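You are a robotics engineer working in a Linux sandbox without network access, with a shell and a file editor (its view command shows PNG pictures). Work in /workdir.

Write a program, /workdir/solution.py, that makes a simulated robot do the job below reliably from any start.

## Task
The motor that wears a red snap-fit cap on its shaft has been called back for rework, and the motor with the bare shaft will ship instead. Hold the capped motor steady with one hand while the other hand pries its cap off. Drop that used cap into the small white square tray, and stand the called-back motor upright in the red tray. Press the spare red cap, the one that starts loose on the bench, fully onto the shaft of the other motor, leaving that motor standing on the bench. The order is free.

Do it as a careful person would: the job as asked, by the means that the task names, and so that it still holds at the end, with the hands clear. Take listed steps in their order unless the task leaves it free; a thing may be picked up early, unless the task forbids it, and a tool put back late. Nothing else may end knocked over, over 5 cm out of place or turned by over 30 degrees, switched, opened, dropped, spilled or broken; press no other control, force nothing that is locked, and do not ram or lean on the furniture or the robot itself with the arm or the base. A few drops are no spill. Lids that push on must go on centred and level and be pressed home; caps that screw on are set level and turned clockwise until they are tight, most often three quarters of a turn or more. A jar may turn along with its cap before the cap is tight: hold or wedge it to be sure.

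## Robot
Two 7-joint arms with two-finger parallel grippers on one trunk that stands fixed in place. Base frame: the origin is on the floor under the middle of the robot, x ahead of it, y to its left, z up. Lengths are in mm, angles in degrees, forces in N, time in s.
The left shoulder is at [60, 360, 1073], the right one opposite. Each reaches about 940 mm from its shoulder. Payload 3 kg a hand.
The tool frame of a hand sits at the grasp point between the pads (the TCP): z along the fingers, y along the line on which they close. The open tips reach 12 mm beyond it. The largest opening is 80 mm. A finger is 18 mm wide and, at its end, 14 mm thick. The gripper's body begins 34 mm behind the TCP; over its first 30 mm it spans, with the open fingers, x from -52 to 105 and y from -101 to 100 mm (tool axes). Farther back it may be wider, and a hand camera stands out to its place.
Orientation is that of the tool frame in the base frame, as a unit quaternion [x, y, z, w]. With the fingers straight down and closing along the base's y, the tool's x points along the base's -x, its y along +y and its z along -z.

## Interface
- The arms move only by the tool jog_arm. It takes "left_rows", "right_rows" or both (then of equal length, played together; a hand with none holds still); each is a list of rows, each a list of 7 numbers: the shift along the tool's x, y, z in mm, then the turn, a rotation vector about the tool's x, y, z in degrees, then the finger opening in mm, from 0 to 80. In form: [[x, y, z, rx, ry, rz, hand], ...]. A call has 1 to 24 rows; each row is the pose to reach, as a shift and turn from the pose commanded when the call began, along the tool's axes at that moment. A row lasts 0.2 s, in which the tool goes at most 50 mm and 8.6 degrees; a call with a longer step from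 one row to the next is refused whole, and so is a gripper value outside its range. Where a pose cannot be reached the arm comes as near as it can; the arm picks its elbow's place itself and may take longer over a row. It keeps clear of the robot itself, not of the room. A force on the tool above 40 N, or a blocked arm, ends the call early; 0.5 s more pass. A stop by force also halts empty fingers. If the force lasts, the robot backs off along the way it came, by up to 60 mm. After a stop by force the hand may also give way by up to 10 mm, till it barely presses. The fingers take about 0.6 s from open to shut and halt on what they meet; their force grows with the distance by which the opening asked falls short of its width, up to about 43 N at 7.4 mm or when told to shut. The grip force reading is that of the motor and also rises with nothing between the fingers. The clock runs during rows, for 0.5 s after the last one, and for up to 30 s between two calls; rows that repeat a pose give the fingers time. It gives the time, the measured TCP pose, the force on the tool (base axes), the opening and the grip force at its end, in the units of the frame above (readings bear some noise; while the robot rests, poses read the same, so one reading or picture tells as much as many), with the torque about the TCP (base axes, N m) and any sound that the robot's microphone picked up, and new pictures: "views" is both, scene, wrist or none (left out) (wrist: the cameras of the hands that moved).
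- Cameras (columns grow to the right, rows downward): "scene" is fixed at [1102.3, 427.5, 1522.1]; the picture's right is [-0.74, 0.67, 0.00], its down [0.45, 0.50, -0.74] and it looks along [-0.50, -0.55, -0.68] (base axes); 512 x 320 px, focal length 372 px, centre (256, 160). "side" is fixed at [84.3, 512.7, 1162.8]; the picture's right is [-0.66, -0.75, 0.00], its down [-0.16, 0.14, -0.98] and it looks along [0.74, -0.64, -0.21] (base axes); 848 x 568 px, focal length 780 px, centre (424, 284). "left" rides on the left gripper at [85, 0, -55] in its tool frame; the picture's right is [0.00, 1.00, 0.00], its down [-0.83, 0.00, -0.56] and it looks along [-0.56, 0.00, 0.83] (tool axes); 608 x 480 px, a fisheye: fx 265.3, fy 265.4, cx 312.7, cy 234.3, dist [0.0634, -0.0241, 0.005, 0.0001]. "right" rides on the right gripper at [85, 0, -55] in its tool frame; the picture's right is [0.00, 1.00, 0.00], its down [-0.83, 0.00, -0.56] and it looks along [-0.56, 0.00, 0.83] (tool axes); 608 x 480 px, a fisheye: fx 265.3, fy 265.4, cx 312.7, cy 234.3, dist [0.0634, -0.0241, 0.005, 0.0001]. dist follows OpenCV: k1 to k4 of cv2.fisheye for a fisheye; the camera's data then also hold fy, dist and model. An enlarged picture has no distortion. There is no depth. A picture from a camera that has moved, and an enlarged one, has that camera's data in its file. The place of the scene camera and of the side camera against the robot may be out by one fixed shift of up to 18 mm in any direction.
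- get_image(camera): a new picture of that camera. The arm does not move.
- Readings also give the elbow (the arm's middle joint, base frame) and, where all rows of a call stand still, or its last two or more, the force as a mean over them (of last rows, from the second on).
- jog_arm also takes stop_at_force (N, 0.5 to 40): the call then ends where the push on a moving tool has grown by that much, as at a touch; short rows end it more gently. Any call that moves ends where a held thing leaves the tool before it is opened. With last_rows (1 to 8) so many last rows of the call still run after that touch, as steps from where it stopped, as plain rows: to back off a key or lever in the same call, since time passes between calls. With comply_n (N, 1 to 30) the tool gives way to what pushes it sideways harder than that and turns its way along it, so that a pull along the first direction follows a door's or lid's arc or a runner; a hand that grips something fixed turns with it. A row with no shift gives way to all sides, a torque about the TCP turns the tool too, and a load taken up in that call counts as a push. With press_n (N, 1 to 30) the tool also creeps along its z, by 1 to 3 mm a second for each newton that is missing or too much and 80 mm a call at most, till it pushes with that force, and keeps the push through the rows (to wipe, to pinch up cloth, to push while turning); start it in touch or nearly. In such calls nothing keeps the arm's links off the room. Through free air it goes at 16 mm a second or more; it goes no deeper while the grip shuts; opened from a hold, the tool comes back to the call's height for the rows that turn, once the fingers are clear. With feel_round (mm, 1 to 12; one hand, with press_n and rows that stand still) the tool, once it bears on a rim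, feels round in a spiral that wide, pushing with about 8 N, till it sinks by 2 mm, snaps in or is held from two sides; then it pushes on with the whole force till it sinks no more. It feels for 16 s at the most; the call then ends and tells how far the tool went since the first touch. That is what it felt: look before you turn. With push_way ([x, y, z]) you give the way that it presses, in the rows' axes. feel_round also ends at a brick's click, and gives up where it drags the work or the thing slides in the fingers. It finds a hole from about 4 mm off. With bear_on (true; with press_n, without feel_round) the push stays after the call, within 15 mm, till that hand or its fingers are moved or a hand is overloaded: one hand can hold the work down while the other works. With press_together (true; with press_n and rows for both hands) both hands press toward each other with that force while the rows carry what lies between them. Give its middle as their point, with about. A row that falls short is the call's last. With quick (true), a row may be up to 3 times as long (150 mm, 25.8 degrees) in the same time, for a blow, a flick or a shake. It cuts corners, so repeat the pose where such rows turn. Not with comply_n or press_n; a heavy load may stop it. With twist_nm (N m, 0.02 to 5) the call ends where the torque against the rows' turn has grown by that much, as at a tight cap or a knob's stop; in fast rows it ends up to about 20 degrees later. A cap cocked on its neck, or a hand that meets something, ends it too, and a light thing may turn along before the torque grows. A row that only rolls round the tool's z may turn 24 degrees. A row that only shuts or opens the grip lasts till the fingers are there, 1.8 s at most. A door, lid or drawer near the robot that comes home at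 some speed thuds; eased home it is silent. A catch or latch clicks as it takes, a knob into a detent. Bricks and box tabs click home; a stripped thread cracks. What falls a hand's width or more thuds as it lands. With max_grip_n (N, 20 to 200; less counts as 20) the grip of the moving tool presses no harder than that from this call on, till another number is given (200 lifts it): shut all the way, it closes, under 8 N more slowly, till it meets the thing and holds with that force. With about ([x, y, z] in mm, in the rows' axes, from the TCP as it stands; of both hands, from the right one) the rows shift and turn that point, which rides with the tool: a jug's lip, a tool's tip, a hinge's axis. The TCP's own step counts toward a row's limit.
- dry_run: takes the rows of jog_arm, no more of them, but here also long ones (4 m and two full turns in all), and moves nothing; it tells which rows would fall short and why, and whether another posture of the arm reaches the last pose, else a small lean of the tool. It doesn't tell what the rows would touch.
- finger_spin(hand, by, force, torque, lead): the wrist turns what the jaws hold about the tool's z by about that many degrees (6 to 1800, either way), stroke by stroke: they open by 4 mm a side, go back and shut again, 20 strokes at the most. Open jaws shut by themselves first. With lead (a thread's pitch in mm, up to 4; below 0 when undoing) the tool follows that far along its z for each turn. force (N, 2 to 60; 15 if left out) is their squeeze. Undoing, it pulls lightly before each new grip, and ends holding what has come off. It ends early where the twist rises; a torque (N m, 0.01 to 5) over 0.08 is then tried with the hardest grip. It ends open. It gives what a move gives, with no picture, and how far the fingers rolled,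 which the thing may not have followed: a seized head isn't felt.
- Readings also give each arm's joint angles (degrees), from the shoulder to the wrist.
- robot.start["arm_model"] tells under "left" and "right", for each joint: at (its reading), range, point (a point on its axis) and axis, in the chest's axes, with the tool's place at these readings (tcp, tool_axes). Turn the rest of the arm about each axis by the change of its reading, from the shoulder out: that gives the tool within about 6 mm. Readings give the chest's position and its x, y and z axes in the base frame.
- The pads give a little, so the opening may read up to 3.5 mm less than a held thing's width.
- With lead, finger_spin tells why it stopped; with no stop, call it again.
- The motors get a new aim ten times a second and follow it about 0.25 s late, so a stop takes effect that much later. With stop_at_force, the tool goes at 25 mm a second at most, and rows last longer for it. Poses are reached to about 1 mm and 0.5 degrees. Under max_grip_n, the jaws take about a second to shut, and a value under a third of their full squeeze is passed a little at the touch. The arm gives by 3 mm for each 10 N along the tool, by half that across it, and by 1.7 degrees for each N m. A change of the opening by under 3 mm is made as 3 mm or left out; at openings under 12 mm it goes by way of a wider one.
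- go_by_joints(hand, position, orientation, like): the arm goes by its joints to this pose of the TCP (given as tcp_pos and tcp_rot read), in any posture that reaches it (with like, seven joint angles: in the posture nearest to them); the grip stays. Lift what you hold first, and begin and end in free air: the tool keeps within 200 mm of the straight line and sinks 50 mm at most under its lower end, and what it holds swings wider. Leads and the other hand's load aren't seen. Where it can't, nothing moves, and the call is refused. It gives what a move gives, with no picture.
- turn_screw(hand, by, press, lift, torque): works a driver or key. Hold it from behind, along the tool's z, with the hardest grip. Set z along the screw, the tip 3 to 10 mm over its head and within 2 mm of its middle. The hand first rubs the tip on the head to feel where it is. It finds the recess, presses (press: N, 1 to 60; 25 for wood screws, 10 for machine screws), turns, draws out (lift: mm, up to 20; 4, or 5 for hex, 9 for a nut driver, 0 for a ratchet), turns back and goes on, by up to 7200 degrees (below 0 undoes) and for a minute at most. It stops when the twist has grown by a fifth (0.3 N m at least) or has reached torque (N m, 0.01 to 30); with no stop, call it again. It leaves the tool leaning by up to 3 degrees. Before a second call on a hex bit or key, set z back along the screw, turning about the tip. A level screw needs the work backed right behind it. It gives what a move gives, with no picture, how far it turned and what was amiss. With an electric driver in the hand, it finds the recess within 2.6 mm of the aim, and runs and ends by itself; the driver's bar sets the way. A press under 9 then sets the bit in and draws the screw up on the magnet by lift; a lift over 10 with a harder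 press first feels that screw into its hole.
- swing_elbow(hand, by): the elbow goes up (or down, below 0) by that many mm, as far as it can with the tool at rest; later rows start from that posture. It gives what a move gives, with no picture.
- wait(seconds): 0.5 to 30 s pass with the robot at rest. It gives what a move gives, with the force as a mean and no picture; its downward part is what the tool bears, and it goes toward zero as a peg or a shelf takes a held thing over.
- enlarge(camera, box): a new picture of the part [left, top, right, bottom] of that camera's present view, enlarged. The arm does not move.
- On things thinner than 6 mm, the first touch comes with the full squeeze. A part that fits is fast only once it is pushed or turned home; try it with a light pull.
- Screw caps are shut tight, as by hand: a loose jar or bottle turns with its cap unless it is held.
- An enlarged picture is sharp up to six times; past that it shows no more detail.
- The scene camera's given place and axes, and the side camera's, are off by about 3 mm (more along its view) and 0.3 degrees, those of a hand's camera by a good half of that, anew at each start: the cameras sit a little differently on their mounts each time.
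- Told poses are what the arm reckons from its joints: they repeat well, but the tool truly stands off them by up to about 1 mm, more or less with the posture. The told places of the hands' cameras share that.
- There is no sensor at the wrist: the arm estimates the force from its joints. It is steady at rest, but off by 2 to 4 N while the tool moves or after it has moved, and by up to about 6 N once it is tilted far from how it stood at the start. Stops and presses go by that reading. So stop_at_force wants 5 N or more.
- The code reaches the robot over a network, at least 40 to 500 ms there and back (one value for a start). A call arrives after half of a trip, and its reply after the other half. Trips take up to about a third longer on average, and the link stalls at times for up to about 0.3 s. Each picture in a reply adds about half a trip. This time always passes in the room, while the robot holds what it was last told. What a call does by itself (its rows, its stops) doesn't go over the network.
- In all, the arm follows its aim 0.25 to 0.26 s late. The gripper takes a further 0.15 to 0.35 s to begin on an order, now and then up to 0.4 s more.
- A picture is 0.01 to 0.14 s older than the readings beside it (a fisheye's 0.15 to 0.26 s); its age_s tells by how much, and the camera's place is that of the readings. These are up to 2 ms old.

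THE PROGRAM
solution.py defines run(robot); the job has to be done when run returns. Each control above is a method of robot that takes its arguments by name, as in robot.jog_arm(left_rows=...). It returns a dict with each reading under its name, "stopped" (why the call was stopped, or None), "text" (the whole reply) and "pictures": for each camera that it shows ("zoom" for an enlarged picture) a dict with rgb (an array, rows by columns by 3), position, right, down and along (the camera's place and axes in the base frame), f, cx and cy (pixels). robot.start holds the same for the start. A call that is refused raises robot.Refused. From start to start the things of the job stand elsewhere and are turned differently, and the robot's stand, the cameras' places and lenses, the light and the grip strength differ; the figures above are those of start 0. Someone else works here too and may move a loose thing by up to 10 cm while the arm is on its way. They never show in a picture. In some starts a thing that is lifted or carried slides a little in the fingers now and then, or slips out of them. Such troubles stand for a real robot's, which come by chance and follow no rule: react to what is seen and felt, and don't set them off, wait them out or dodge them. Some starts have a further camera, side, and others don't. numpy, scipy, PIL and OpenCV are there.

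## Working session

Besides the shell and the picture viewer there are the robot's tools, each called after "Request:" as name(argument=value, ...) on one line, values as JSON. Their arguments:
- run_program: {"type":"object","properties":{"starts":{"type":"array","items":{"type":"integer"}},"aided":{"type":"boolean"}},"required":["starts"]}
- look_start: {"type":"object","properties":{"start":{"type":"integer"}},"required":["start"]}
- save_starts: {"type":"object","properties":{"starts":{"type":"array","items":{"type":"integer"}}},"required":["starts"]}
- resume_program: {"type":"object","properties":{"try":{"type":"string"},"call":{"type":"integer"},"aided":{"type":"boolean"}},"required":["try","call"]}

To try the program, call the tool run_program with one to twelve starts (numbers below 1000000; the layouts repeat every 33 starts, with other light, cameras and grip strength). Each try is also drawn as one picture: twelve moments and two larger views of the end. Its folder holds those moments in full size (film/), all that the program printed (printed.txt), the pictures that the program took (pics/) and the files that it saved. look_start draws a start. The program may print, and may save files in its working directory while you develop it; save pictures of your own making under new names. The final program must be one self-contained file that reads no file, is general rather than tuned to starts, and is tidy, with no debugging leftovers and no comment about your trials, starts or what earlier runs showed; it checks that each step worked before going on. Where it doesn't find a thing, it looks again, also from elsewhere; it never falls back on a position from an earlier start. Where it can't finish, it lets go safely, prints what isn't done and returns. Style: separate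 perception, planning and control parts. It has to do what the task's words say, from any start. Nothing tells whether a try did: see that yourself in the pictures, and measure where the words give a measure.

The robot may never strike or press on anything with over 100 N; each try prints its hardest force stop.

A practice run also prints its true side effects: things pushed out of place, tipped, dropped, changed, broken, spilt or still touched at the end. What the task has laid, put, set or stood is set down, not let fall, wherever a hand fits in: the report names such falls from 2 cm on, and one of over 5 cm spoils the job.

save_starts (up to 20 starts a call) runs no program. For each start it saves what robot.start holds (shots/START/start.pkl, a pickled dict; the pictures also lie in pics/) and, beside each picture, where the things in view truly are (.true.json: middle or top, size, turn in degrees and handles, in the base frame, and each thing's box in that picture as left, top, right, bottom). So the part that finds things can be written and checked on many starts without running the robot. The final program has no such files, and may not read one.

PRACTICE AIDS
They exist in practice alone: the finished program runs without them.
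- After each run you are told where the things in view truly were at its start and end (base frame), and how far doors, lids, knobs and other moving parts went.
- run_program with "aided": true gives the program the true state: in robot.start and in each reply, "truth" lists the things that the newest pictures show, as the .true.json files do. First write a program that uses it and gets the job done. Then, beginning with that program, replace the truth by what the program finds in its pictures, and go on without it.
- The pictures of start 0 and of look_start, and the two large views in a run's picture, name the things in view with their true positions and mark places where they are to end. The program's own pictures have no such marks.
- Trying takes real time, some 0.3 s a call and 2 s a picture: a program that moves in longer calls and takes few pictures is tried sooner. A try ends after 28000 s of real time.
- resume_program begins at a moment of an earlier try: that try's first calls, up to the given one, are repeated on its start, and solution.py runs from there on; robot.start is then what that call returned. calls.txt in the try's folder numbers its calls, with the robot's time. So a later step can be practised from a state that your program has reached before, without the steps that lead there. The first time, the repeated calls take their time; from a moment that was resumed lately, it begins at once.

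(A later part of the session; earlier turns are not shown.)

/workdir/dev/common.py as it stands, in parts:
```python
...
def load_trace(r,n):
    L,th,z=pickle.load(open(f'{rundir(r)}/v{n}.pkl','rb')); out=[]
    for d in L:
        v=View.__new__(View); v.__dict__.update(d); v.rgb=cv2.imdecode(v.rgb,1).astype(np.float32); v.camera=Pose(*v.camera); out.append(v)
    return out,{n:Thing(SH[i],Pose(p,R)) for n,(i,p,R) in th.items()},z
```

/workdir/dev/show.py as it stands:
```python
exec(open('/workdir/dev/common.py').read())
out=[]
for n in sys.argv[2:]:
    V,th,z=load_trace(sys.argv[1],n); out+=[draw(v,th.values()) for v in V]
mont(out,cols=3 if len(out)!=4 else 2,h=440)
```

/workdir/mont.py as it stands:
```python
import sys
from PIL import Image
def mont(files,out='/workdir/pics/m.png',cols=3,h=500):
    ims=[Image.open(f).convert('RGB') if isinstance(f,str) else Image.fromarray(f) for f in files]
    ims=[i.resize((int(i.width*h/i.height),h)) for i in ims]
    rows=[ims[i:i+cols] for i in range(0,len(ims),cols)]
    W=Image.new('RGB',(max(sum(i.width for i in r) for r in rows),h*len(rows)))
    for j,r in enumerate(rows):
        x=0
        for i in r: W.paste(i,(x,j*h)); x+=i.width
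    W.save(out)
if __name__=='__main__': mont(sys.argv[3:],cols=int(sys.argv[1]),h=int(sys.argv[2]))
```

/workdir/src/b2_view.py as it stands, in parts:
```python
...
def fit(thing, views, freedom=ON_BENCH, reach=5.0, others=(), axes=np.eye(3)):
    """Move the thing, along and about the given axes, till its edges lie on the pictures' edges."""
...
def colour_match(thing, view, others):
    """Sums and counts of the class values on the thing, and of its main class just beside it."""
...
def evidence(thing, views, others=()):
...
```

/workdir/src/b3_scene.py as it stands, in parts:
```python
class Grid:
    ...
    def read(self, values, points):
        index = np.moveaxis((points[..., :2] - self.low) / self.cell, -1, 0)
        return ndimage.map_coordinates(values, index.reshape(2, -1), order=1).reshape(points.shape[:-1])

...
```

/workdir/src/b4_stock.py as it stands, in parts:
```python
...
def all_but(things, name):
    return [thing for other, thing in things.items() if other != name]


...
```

```bash
cd /workdir && for s in 121 126 131 122; do echo "=== $s"; grep -vE "glance|in hand" runs/013_start$s/log.txt | cut -c1-190 | head -42; cat runs/013_start$s/printed.txt; done
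```

```text
=== 121
1 t45 survey z808.4 n8 tray[908 -11 831] rework*[789 161 851] shipping[ 648 -190  851] cup[ 833 -270  828] spare[ 875 -155  822]
2 t45 step spare->shipping r [ 874. -156.  834.] az10 lean15A h21 c7.2
5 t64 grasp spare [-0.2 -0.   0. ]
6 t78 DROP spare at [ 811. -165.   50.] tilt 0
7 t78 SETBACK dropped on purpose
8 t116 survey z808.4 n6 tray[908 -11 831] rework*[788 161 851] shipping[ 648 -190  851] cup[ 833 -270  828] spare~[ 802 -177  818]
9 t116 step pry l [790. 171. 878.] az-101 lean52A h67 c2.1 / r [788. 158. 918.] az79 lean83A h17 c1.8
12 t138 grasp rework [-1.6 -0.8 -0.6]
15 t189 grasp rework [-1.7  1.5 -0. ]
16 t204 pulled 15.8 pop [-3.1 -0.8 -4.2] [-1.3  1.1 -1. ]
17 t236 DROP used at [794.  97.  89.] tilt 0
18 t236 SETBACK dropped on purpose
19 t289 survey z808.4 n6 tray[908 -12 831] rework[788 161 851] shipping[ 648 -190  851] cup[ 833 -270  829] spare~[ 802 -177  819] used[796 104 823]
20 t289 step used->cup r [796. 103. 831.] az70 lean31B h17 c9.9
23 t347 grasp used [-2.  -2.9 -0. ]
27 t380 set down False [ 0.1  0.1 -0.2] [ 1.5  0.  -1.5]
28 t384 step rework->tray l [786. 151. 878.] az79 lean45A h67 c1.5
29 t398 moved rework [-42.  37.  -1.]
31 t398 step rework->tray l [744. 188. 877.] az76 lean53A h67 c1.1
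34 t407 grasp rework [ 0.2 -0.5  0.5]
35 t425 DROP rework at [759. 182.  23.] tilt 0
36 t425 SETBACK dropped on purpose
37 t464 survey z808.4 n6 tray[908 -12 831] shipping[ 648 -190  851] cup[ 833 -270  829] spare~[ 802 -177  819] rework[766 175 851] used[ 834 -279  825]
38 t464 step rework->tray l [764. 165. 878.] az82 lean53A h67 c1.4
41 t504 grasp rework [-0.8  1.5 -0.1]
45 t539 set down True [-0.9  0.4  0.5] [ 0.9 -0.1 -8.1]
46 t544 step spare->None r [ 802. -177.  828.] az29 lean0A h12 c5.4
49 t590 grasp spare [-1.3  1.1 -0. ]
53 t626 set down True [-0.5 -0.2  0.4] [ 0.8 -0.9 -1.9]
54 t630 step spare->shipping l [700.   3. 825.] az-90 lean23B h14 c5.8
57 t655 grasp spare [ 0.5  2.6 -0. ]
61 t691 SETBACK found no way to bring the spare cap to its place
62 t827 survey z808.4 n12 tray[908 -11 831] rework[908 -11 855] shipping[ 648 -190  851] cup[ 833 -270  828] used[ 834 -279  824]
63 t966 survey z808.4 n12 tray[908 -11 831] rework[908 -12 855] shipping[ 648 -190  851] cup[ 834 -270  828] used[ 834 -279  824]
64 t966 step
Setback: dropped on purpose
Setback: dropped on purpose
Setback: dropped on purpose
Setback: found no way to bring the spare cap to its place
Setback: found no way to bring the spare cap to its place
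Not done: the spare cap is not on its shaft.
=== 126
1 t53 survey z789.1 n8 tray[888 172 810] shipping[705   0 832] rework*[685 294 831] cup[ 941 -121  809] spare[882 -11 802]
2 t53 step pry l [694. 306. 858.] az-124 lean45A h67 c2.2 / r [684. 291. 898.] az76 lean75A h17 c2.4
5 t80 grasp rework [-1.1 -0.6  0.4]
8 t107 grasp rework [0.1 1.5 2.2]
9 t152 pulled 15.2 pop [-2.4  1.6 -1.6] [1.  2.9 0.6]
10 t187 DROP used at [780. 129. 129.] tilt 0
11 t187 SETBACK dropped on purpose
12 t246 survey z789.1 n6 tray[887 172 810] shipping[705   0 832] rework[685 295 831] cup[ 942 -122  808] spare[882 -11 801] used~[659  46 797]
13 t246 step used->cup r [658.  48. 806.] az-58 lean38A h12 c5.9
16 t287 grasp used [0.3 1.1 0. ]
20 t322 set down False [-0.3  0.  -0.4] [-2.6  1.2 -0.1]
21 t327 step rework->tray l [679. 287. 858.] az55 lean37A h67 c0.9
24 t346 grasp rework [ 0.2  0.6 -0.2]
25 t366 DROP rework at [830. 207.  66.] tilt 0
26 t366 SETBACK dropped on purpose
27 t408 survey z789.1 n6 shipping[705   0 832] cup[ 941 -122  808] spare[882 -11 802] tray[881 177 810] rework[847 190 835] used~[ 944 -126  801]
28 t408 step rework->tray l [838. 192. 863.] az-13 lean30A h67 c1.6
31 t456 grasp rework [ 0.3 -0.2  1.1]
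34 t480 set down True [0.1 0.2 1.9] [ 2.5  0.1 -3.7]
35 t485 step shipping->None l [697.  -6. 859.] az34 lean30A h67 c0.9
38 t524 grasp shipping [-0.   0.4 -1.7]
39 t542 DROP shipping at [713. -30.  18.] tilt 0
40 t542 SETBACK dropped on purpose
41 t584 survey z789.1 n6 tray[881 177 810] rework[881 178 835] cup[ 942 -122  808] spare[882 -11 802] used~[ 944 -126  801] shipping[715 -32 832]
42 t584 step spare->shipping l [880. -10. 809.] az-30 lean45A h17 c8.0
45 t609 grasp spare [ 0.5 -0.5  0. ]
46 t618 SETBACK the hand met something on its way to the spare cap
47 t661 survey z789.1 n6 tray[881 177 810] shipping[719 -35 832] rework[881 178 835] cup[ 942 -122  808] spare[882 -11 802] used~[ 944 -126  801]
48 t661 step spare->shipping l [880. -10. 809.] az-30 lean45A h17 c12.7
51 t683 grasp spare [ 0.6 -0.5  0. ]
52 t717 DROP spare at [859. -15.  45.] tilt 0
53 t717 SETBACK dropped on purpose
54 t759 survey z789.1 n6 tray[881 177 810] shipping[724 -37 832] rework[881 178 835] cup[ 942 -122  808] used~[ 944 -126  801] spare~[880 -15 798]
55 t759 step
Setback: dropped on purpose
Setback: dropped on purpose
Setback: dropped on purpose
Setback: the hand met something on its way to the spare cap
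Setback: dropped on purpose
Not done: the spare cap is not on its shaft.
=== 131
1 t48 survey z805.2 n8 tray[773  39 827] shipping[ 809 -208  847] rework*[831 267 846] cup[ 898 -414  825] spare[ 925 -121  817]
2 t48 step spare->shipping r [ 924. -121.  824.] az20 lean38A h17 c4.6
5 t64 grasp spare [1.5 0.  0. ]
6 t81 DROP spare at [ 912. -132.   61.] tilt 0
7 t81 SETBACK dropped on purpose
8 t116 survey z805.2 n6 tray[773  39 827] shipping[ 809 -208  848] rework*[831 266 847] cup[ 898 -414  825] spare~[ 908 -114  813]
9 t116 step rework->None l [829. 256. 874.] az81 lean38A h67 c1.3
12 t161 grasp rework [0.1 0.6 0.3]
13 t194 DROP rework at [ 721. -125.   24.] tilt 0
14 t194 SETBACK dropped on purpose
15 t235 survey z805.2 n6 tray[773  39 828] shipping[ 809 -208  848] cup[ 898 -414  825] spare~[ 908 -113  814] rework*[ 730 -119  848]
16 t235 step pry l [ 731. -104.  875.] az-95 lean52A h67 c3.4 / r [ 730. -122.  919.] az95 lean68A h21 c4.2
19 t259 grasp rework [-0.1 -0.5 -0.5]
22 t313 grasp rework [-0.2  1.3  0.4]
23 t327 pulled 15.5 pop [-0.9 -0.3 -1.1] [0.  1.6 0.1]
25 t370 DROP used at [ 887. -385.   75.] tilt 90
26 t370 SETBACK dropped on purpose
27 t424 survey z805.2 n6 tray[773  39 827] shipping[ 809 -208  848] rework[ 729 -119  848] cup[ 898 -414  825] spare~[ 908 -114  813] used[ 915 -407  823]
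28 t424 step rework->tray l [ 719. -118.  875.] az-4 lean30A h67 c1.2
31 t450 grasp rework [ 0.5  0.5 -0.7]
32 t474 SETBACK stopped in row 4 (left hand): the held thing left the tool; the commanded pose is now the measured one
33 t522 survey z805.2 n6 tray[773  39 827] shipping[ 809 -208  848] cup[ 898 -414  825] spare~[ 908 -113  813] rework[ 728 -116  847] used[ 915 -407  823]
34 t522 step rework->tray l [ 714. -115.  875.] az-5 lean22B h67 c2.0
37 t567 grasp rework [ 0.4  0.3 -0.3]
41 t596 set down True [ 0.2 -0.2  1.4] [-0.6 -0.8 -5.6]
42 t601 step
43 t666 survey z805.2 n6 tray[773  39 827] shipping[ 809 -208  848] rework[773  39 851] cup[ 898 -414  825] spare~[ 908 -113  813] used~[ 915 -407  821]
44 t666 step
Setback: dropped on purpose
Setback: dropped on purpose
Setback: dropped on purpose
Setback: stopped in row 4 (left hand): the held thing left the tool; the commanded pose is now the measured one
Not done: the spare cap is not on its shaft.
=== 122
1 t45 survey z792.0 n8 tray[901   7 813] shipping[646  50 834] rework*[838 191 835] cup[ 827 -405  812] spare[ 852 -142  804]
2 t45 step spare->shipping r [ 852. -144.  812.] az80 lean38A h17 c2.1
5 t71 grasp spare [-0.2  0.7  0. ]
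6 t86 DROP spare at [761. -55.  27.] tilt 0
7 t86 SETBACK dropped on purpose
8 t117 survey z792.0 n6 tray[902   7 813] shipping[646  51 833] rework*[839 192 833] cup[ 827 -405  812] spare[765 -61 803]
9 t117 step spare->shipping r [763. -60. 811.] az-10 lean37A h17 c2.5
12 t124 grasp spare [-0.  -0.2  0. ]
18 t146 aim
19 t153 insert [0. 0.] False [0.4 0.2 2.7] [ 0.4 -1.2  6.8]
20 t190 pressed [ 0.8 -0.   1.7] [ 1.  -0.1  1.7] snap
21 t194 step rework->None l [836. 183. 861.] az72 lean38A h67 c1.8
24 t240 grasp rework [-0.3 -0.2  1.6]
25 t256 DROP rework at [793. 106.  18.] tilt 0
26 t256 SETBACK dropped on purpose
27 t292 survey z792.0 n6 tray[901   7 813] shipping*[646  51 833] cup[ 827 -405  812] rework*[795 105 833]
28 t292 step pry l [798. 115. 860.] az-108 lean52A h67 c2.5 / r [794. 102. 900.] az72 lean75A h17 c2.2
31 t358 grasp rework [-0.2 -0.4  2.8]
34 t378 grasp rework [0.4 1.3 2.5]
35 t391 pulled 15.8 pop [1.8 0.3 1.7] [-2.2 -0.8 -1.9]
36 t407 DROP used at [803. -23.  69.] tilt 0
37 t407 SETBACK dropped on purpose
38 t557 survey z792.0 n12 tray[901   7 813] shipping*[646  51 833] rework[796 106 834] cup[ 826 -405  811]
39 t701 survey z792.0 n12 tray[901   7 813] shipping*[646  51 833] rework[796 106 834] cup[ 826 -405  811]
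40 t701 step rework->tray l [786. 109. 862.] az-17 lean38A h67 c1.6
43 t732 grasp rework [ 0.1 -0.1  0.7]
46 t761 set down True [-1.1  1.2  2.4] [-0.7  0.3 -7. ]
47 t766 step
48 t869 survey z792.0 n12 tray[901   7 813] shipping*[646  51 833] cup[ 826 -405  811] rework[901   8 838]
49 t985 survey z792.0 n12 tray[901   7 813] shipping*[646  51 833] rework[901   8 838] cup[ 826 -405  811]
50 t985 step
Setback: dropped on purpose
Setback: dropped on purpose
Setback: dropped on purpose
Not done: the used cap is not in the white tray.
```

```bash
cd /workdir && sed -n 46,64p runs/013_start121/log.txt | cut -c1-150; OMP_NUM_THREADS=1 python dev/show.py 121 57 58 59 60 2>&1 | tail -3; for s in 129 130; do echo "=== $s"; grep -vE "glance|in hand" runs/013_start$s/log.txt | cut -c1-190 | head -42;  done
```

```text
46 t544 step spare->None r [ 802. -177.  828.] az29 lean0A h12 c5.4
47 t587 glance spare
48 t590 glance spare
49 t590 grasp spare [-1.3  1.1 -0. ]
50 t615 glance None
51 t619 glance None
52 t619 in hand [ 2.  -1.2  0.9] [0. 0. 0.] e0.94
53 t626 set down True [-0.5 -0.2  0.4] [ 0.8 -0.9 -1.9]
54 t630 step spare->shipping l [700.   3. 825.] az-90 lean23B h14 c5.8
55 t652 glance spare
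56 t655 glance spare
57 t655 grasp spare [ 0.5  2.6 -0. ]
58 t686 glance None
59 t691 glance shipping
60 t691 in hand [-0.8 -0.2  7.5] [ 0.1 -6.4  0. ] e0.91
61 t691 SETBACK found no way to bring the spare cap to its place
62 t827 survey z808.4 n12 tray[908 -11 831] rework[908 -11 855] shipping[ 648 -190  851] cup[ 833 -270  828] used[ 834 -279  824]
63 t966 survey z808.4 n12 tray[908 -11 831] rework[908 -12 855] shipping[ 648 -190  851] cup[ 834 -270  828] used[ 834 -279  824]
64 t966 step
=== 129
1 t49 survey z800.8 n8 tray[796 -28 822] shipping[ 644 -203  843] rework*[743 151 842] cup[ 599 -502  821] spare[ 839 -206  813]
2 t49 step spare->shipping r [ 839. -208.  820.] az80 lean37A h17 c2.0
5 t76 grasp spare [-0.7  0.9  0. ]
6 t92 DROP spare at [ 778. -204.   18.] tilt 0
7 t92 SETBACK dropped on purpose
8 t130 survey z800.8 n6 tray[796 -28 822] shipping[ 644 -204  843] rework*[743 151 842] cup[ 599 -502  822] spare[ 783 -207  813]
9 t130 step spare->shipping r [ 783. -209.  820.] az110 lean37A h17 c1.9
12 t156 grasp spare [-0.8  1.4  0. ]
18 t212 aim
19 t220 insert [0. 0.] True [ 0.3 -0.2  2.6] [-4.1 -1.6  0.8]
20 t230 pressed [-0.3 -0.1  1.5] [-2.6 -0.3 -0.1] snap
21 t235 step pry l [740. 166. 869.] az-78 lean52A h67 c3.2 / r [743. 148. 909.] az92 lean75A h17 c1.6
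24 t260 grasp rework [-1.1  0.1  0.8]
27 t284 grasp rework [0.3 1.  2.8]
28 t299 pulled 15.5 pop [ 1.1  0.3 -2.8] [2.6 3.7 3. ]
29 t331 DROP used at [757. 123. 119.] tilt 0
30 t331 SETBACK dropped on purpose
31 t417 survey z800.8 n6 tray[796 -28 822] shipping*[ 645 -204  843] rework[743 151 842] cup[ 600 -502  822] used~[796  95 806]
32 t417 step rework->tray r [733. 149. 869.] az12 lean38A h67 c1.2
35 t434 grasp rework [ 0.1 -0.2  2.4]
36 t452 DROP rework at [771.  57.  69.] tilt 0
37 t452 SETBACK dropped on purpose
38 t497 survey z800.8 n6 shipping*[ 645 -204  843] cup[ 600 -502  822] tray[ 796 -175  823] rework[755  33 842] used~[796  95 806]
39 t497 step rework->tray r [746.  36. 869.] az-13 lean30A h67 c1.0
42 t536 grasp rework [-0.3 -0.2  2.2]
46 t569 set down True [-0.1 -0.4  2.4] [ 4.2 -0.4 -7.9]
47 t574 step used->None l [797.  94. 815.] az18 lean0B h14 c3.2
50 t620 grasp used [ 1.2 -0.2 -0. ]
53 t643 set down True [ 0.2 -0.2 -0. ] [-0.1 -0.9  1.8]
54 t649 step used->cup r [692.  20. 816.] az94 lean0A h14 c1.8
57 t675 grasp used [-2.3 -0.2  0. ]
65 t742 set down False [ 0.3 -0.2  0.6] [ 2.6 -0.7 -1. ]
66 t747 step
67 t787 survey z800.8 n6 tray[ 796 -175  822] shipping*[ 645 -204  843] rework[ 796 -176  847] cup[ 600 -502  822] used~[ 626 -513  813]
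68 t787 step
=== 130
1 t49 survey z802.3 n8 tray[896  44 823] shipping[ 733 -116  845] rework*[732  88 844] cup[ 696 -329  822] spare[ 854 -126  814]
2 t49 step spare->shipping r [ 853. -126.  822.] az20 lean15A h17 c5.2
5 t69 grasp spare [-2.  -0.5  0. ]
6 t83 DROP spare at [ 812. -123.   77.] tilt 0
7 t83 SETBACK dropped on purpose
8 t124 survey z802.3 n6 tray[896  43 824] shipping[ 733 -116  845] rework*[732  88 844] cup[ 695 -329  822] spare[ 818 -124  815]
9 t124 step spare->shipping r [ 818. -126.  822.] az100 lean53A h17 c6.7
12 t198 grasp spare [-2.2  0.3  0. ]
17 t221 aim
18 t230 insert [0. 0.] False [0.  0.1 2.4] [-2.5  2.   6.9]
19 t240 pressed [-0.5  0.6  0.9] [-0.7  2.5  2.1] snap
20 t245 step pry l [727.  97. 870.] az-67 lean67A h67 c1.3 / r [732.  85. 912.] az103 lean60A h17 c1.3
23 t267 grasp rework [-0.3 -0.2  1.6]
26 t290 grasp rework [-0.3  0.2  1.9]
27 t305 pulled 16.0 pop [-0.6  2.4 -1.4] [2.2 1.8 0.2]
28 t334 DROP used at [ 696. -278.   68.] tilt 0
29 t334 SETBACK dropped on purpose
30 t421 survey z802.3 n6 tray[896  43 824] shipping*[ 733 -116  845] rework[733  88 844] cup[ 696 -329  822] used~[ 731 -319  814]
31 t421 step rework->tray l [724.  84. 871.] az24 lean45A h67 c1.1
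34 t443 grasp rework [-0.4  0.5  1.6]
35 t461 DROP rework at [797.  72.  69.] tilt 0
36 t461 SETBACK dropped on purpose
37 t507 survey z802.3 n6 shipping*[ 733 -116  845] cup[ 696 -329  822] used~[ 732 -320  815] tray[958  34 824] rework~[725  63 834]
38 t507 step rework->None l [739.  62. 850.] az175 lean15B h55 c3.0
39 t550 lost rework
40 t550 SETBACK lost sight of the called-back motor
41 t590 survey z802.3 n6 tray[959  35 823] shipping*[ 733 -116  845] cup[ 696 -329  822] used~[ 732 -319  814] rework~[726  64 834]
42 t590 step rework->None l [750.  62. 845.] az-5 lean15A h67 c1.2
43 t629 lost rework
44 t629 SETBACK lost sight of the called-back motor
45 t667 survey z802.3 n6 tray[958  34 824] shipping*[ 733 -116  845] cup[ 696 -329  822] used~[ 731 -319  814] rework~[725  64 834]
46 t667 step rework->None l [750.  61. 845.] az-159 lean0A h67 c1.2
47 t712 lost rework
48 t712 SETBACK lost sight of the called-back motor
49 t754 survey z802.3 n6 tray[958  34 824] shipping*[ 733 -116  845] cup[ 696 -329  822] used~[ 731 -319  815] rework~[725  63 835]
50 t754 step rework->None l [739.  62. 851.] az175 lean15B h55 c8.0
51 t798 lost rework
52 t798 SETBACK lost sight of the called-back motor
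53 t839 survey z802.3 n6 tray[959  35 823] shipping*[ 733 -116  845] cup[ 696 -329  822] used~[ 732 -319  814] rework~[726  64 833]
54 t839 step rework->None r [749.  62. 849.] az-5 lean30B h67 c2.7
55 t879 lost rework
56 t879 SETBACK lost sight of the called-back motor
```

View /workdir/pics/m.png

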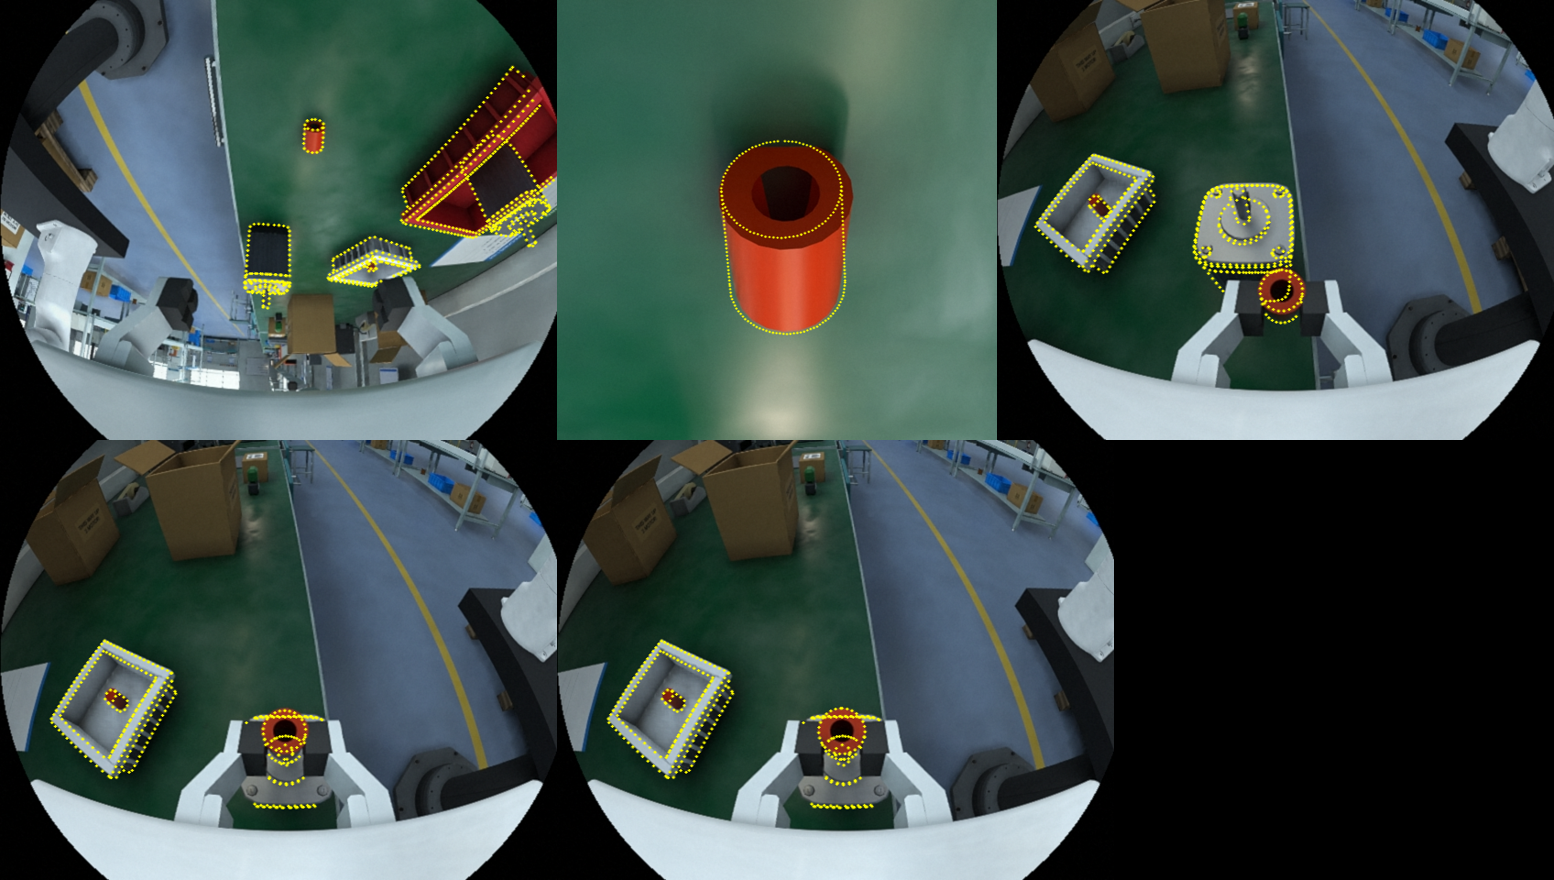

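```bash
cd /workdir && OMP_NUM_THREADS=1 python dev/show.py 130 39 43 47 37 2>&1 | tail -3; cat > /tmp/a.py <<'E'
exec(open('/workdir/dev/common.py').read())
for n in (39,43,47,55):
    V,th,z=load_trace(130,n); t=th['rework']; o=all_but(th,'rework')
    print(n,evidence(t,V,o),evidence(fit(t,V,others=o),V,o))
V,th,z=load_trace(130,37); t=th['rework']; o=all_but(th,'rework')
print(evidence(t,V,o)); 
for v in V: print(evidence(t,[v],o), colour_match(t,v,o))
E
OMP_NUM_THREADS=1 python /tmp/a.py
```

```text
39 Evidence(edges=np.float64(0.4636406458317956), colour=np.float64(-0.06836176078238232), seen=np.float64(1.0)) Evidence(edges=np.float64(0.4662328381765489), colour=np.float64(-0.06869381932245325), seen=np.float64(1.0))
43 Evidence(edges=np.float64(0.4341625675700779), colour=np.float64(0.17663616982797545), seen=np.float64(1.0)) Evidence(edges=np.float64(0.49645180208145223), colour=np.float64(0.16791495796542563), seen=np.float64(1.0))
47 Evidence(edges=np.float64(0.4384510759749985), colour=np.float64(0.3434162888474793), seen=np.float64(1.0)) Evidence(edges=np.float64(0.5075586505142132), colour=np.float64(0.35032831099034045), seen=np.float64(1.0))
55 Evidence(edges=np.float64(0.48313968649551586), colour=np.float64(0.02281687980401692), seen=np.float64(1.0)) Evidence(edges=np.float64(0.5458900899971002), colour=np.float64(0.028189166838746504), seen=np.float64(1.0))
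Evidence(edges=np.float64(0.507327774160997), colour=np.float64(0.5746427961531546), seen=np.float64(5.9411764705882355))
Evidence(edges=np.float64(0.5891319304178697), colour=np.float64(0.5375988262940405), seen=np.float64(1.0)) [225.14 323.    49.65 218.     1.  ]
Evidence(edges=np.float64(0.3954266371989505), colour=np.float64(0.6290021496715474), seen=np.float64(0.9411764705882353)) [267.71 336.    47.21 197.     0.94]
Evidence(edges=np.float64(0.49847694992120173), colour=np.float64(0.7845592706692597), seen=np.float64(1.0)) [316.77 355.    30.64 199.     1.  ]
Evidence(edges=np.float64(0.47316137926990826), colour=np.float64(0.7181602679683794), seen=np.float64(1.0)) [319.07 362.    47.58 204.     1.  ]
Evidence(edges=np.float64(0.49688096243197977), colour=np.float64(0.40445373474185414), seen=np.float64(1.0)) [263.33 380.    88.21 214.     1.  ]
Evidence(edges=np.float64(0.5327760034874761), colour=np.float64(0.3653642847742904), seen=np.float64(1.0)) [182.48 330.    58.43 218.     1.  ]
```

View /workdir/pics/m.png

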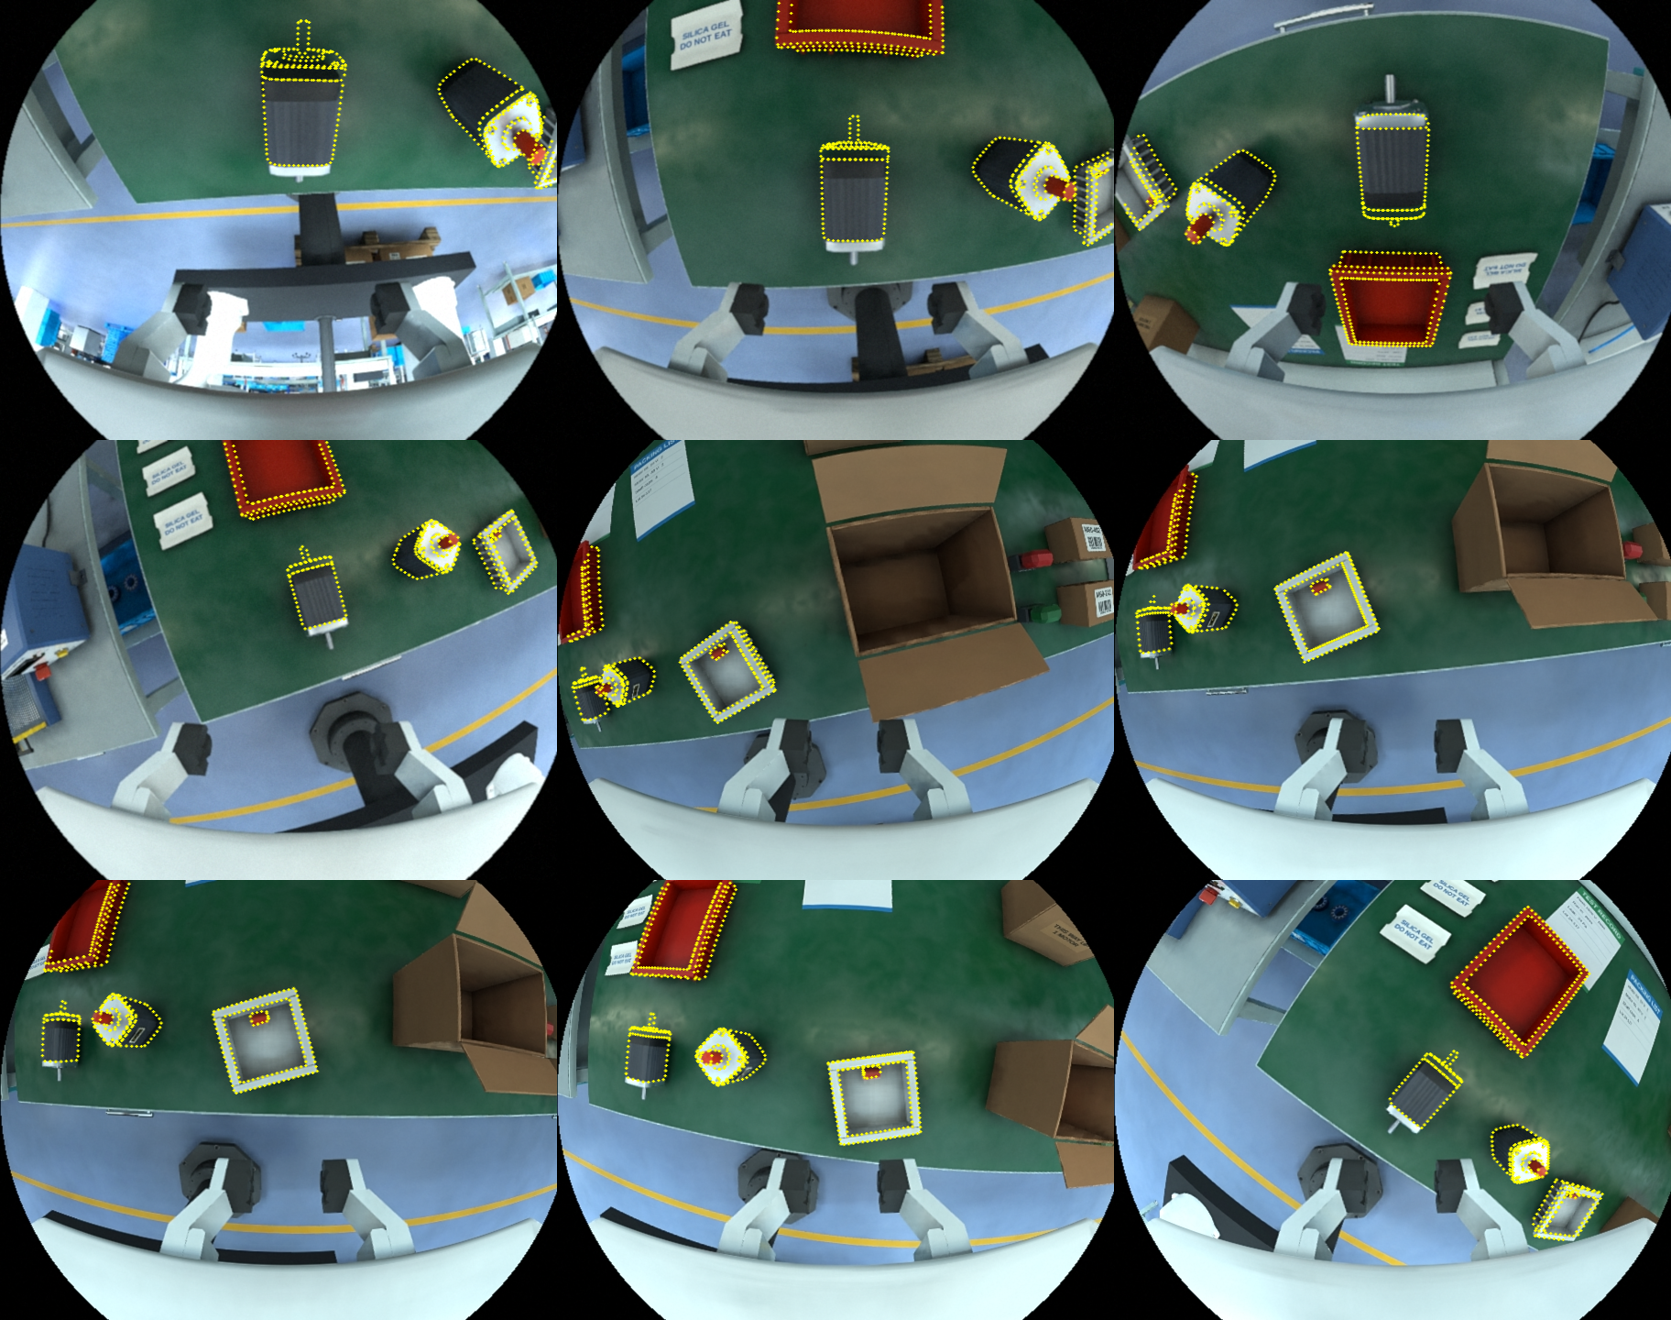

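```bash
cd /workdir && for f in runs/*/log.txt; do if grep -qE "left the tool|slipped out" $f; then echo "== $f"; grep -vE "glance|in hand" $f | grep -B2 -A1 -E "left the tool|slipped out" | cut -c1-175 | sed 's/the commanded pose.*//'; fi; done; ls runs | grep -c start
```

```text
== runs/011_start104/log.txt
11 t137 grasp rework [-1.4  0.5  1.4]
12 t149 pulled 15.6 pop [ 0.  -1.2  0.4] [ 2.9  1.6 -0.2]
13 t152 SETBACK stopped in row 8 (right hand): the held thing left the tool; 
14 t196 survey z792.1 n6 tray[841 133 815] rework[723  93 835] shipping*[ 648 -242  834] cup[ 881 -367  812] used[697  41 805]
15 t196 step used->cup r [696.  39. 812.] az80 lean45A h17 c2.1
16 t217 grasp used [-1.6 -0.5  0. ]
17 t231 SETBACK stopped in row 22 (right hand): the held thing left the tool; 
18 t268 survey z792.1 n6 tray[841 133 814] shipping*[ 648 -242  834] cup[ 881 -367  812] rework[686 164 835] used[ 818 -193  804]
--
23 t313 step rework->tray l [688. 155. 862.] az101 lean30A h67 c1.1
24 t332 grasp rework [-1.7 -0.1 -0.6]
25 t343 SETBACK stopped in row 5 (left hand): the held thing left the tool; 
26 t380 survey z792.1 n6 tray[841 133 814] shipping*[ 648 -242  834] cup[ 881 -367  812] rework[684 164 834] used[ 885 -372  808]
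== runs/011_start105/log.txt
2 t48 step spare->shipping r [ 849. -235.  826.] az60 lean38A h17 c2.8
3 t66 grasp spare [-0.8  0.5  0. ]
4 t80 SETBACK stopped in row 3 (right hand): the held thing left the tool; 
5 t118 survey z805.6 n6 tray[847 -62 829] rework*[736 128 848] shipping[ 631 -153  849] cup[ 788 -396  826] spare[ 747 -195  819]
== runs/011_start106/log.txt
18 t271 step spare->shipping r [872. -10. 827.] az20 lean30A h21 c6.7
19 t287 grasp spare [-0.6  0.8  0. ]
20 t299 SETBACK stopped in row 11 (right hand): the held thing left the tool; 
21 t333 survey z802.5 n6 tray[893 163 824] shipping[671  49 845] rework[895 163 849] cup[ 816 -135  822] used~[ 816 -126  814] spare~[810 -48 812]
== runs/011_start99/log.txt
21 t279 grasp rework [-0.7  1.8  1.1]
22 t290 pulled 15.4 pop [-0.9  0.4 -2.7] [-2.7  3.9 -1. ]
23 t306 SETBACK stopped in row 11 (right hand): the held thing left the tool; 
24 t403 survey z800.8 n12 tray[859  37 819] shipping*[658  44 838] rework[ 670 -150  840] cup[ 832 -357  817]
== runs/012_start107/log.txt
24 t184 grasp rework [-0.8  0.7  2.6]
25 t196 pulled 15.0 pop [ 0. -3. -1.] [-2.2  2.3  0.9]
26 t210 SETBACK stopped in row 20 (right hand): the held thing left the tool; 
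27 t258 survey z802.9 n6 tray[867  60 824] shipping*[ 604 -224  846] cup[ 643 -416  824] rework[590 262 843] used~[ 858 -182  811]
== runs/013_start131/log.txt
28 t424 step rework->tray l [ 719. -118.  875.] az-4 lean30A h67 c1.2
31 t450 grasp rework [ 0.5  0.5 -0.7]
32 t474 SETBACK stopped in row 4 (left hand): the held thing left the tool; 
33 t522 survey z805.2 n6 tray[773  39 827] shipping[ 809 -208  848] cup[ 898 -414  825] spare~[ 908 -113  813] rework[ 728 -116  847] used[ 915 -407  823]
53
```

```bash
cd /workdir && ls shots/17/pics | head; python - <<'E'
import json,glob
for s in (17,):
    for t in json.load(open(glob.glob(f'/workdir/shots/{s}/pics/*scene.true.json')[0])): print(t if isinstance(t,str) else {k:t[k] for k in t if k!='box'})
E
python - <<'E'
import sys; sys.path.insert(0,'/workdir')
from mont import mont
import numpy as np; from PIL import Image
mont([np.array(Image.open(f'/workdir/shots/17/pics/000_{c}.png').convert('RGB')) for c in ('scene','left')],cols=2,h=560)
E
```

```text
000_left.json
000_left.png
000_left.true.json
000_right.json
000_right.png
000_right.true.json
000_scene.json
000_scene.png
000_scene.true.json
000_side.json
time_s
things
```

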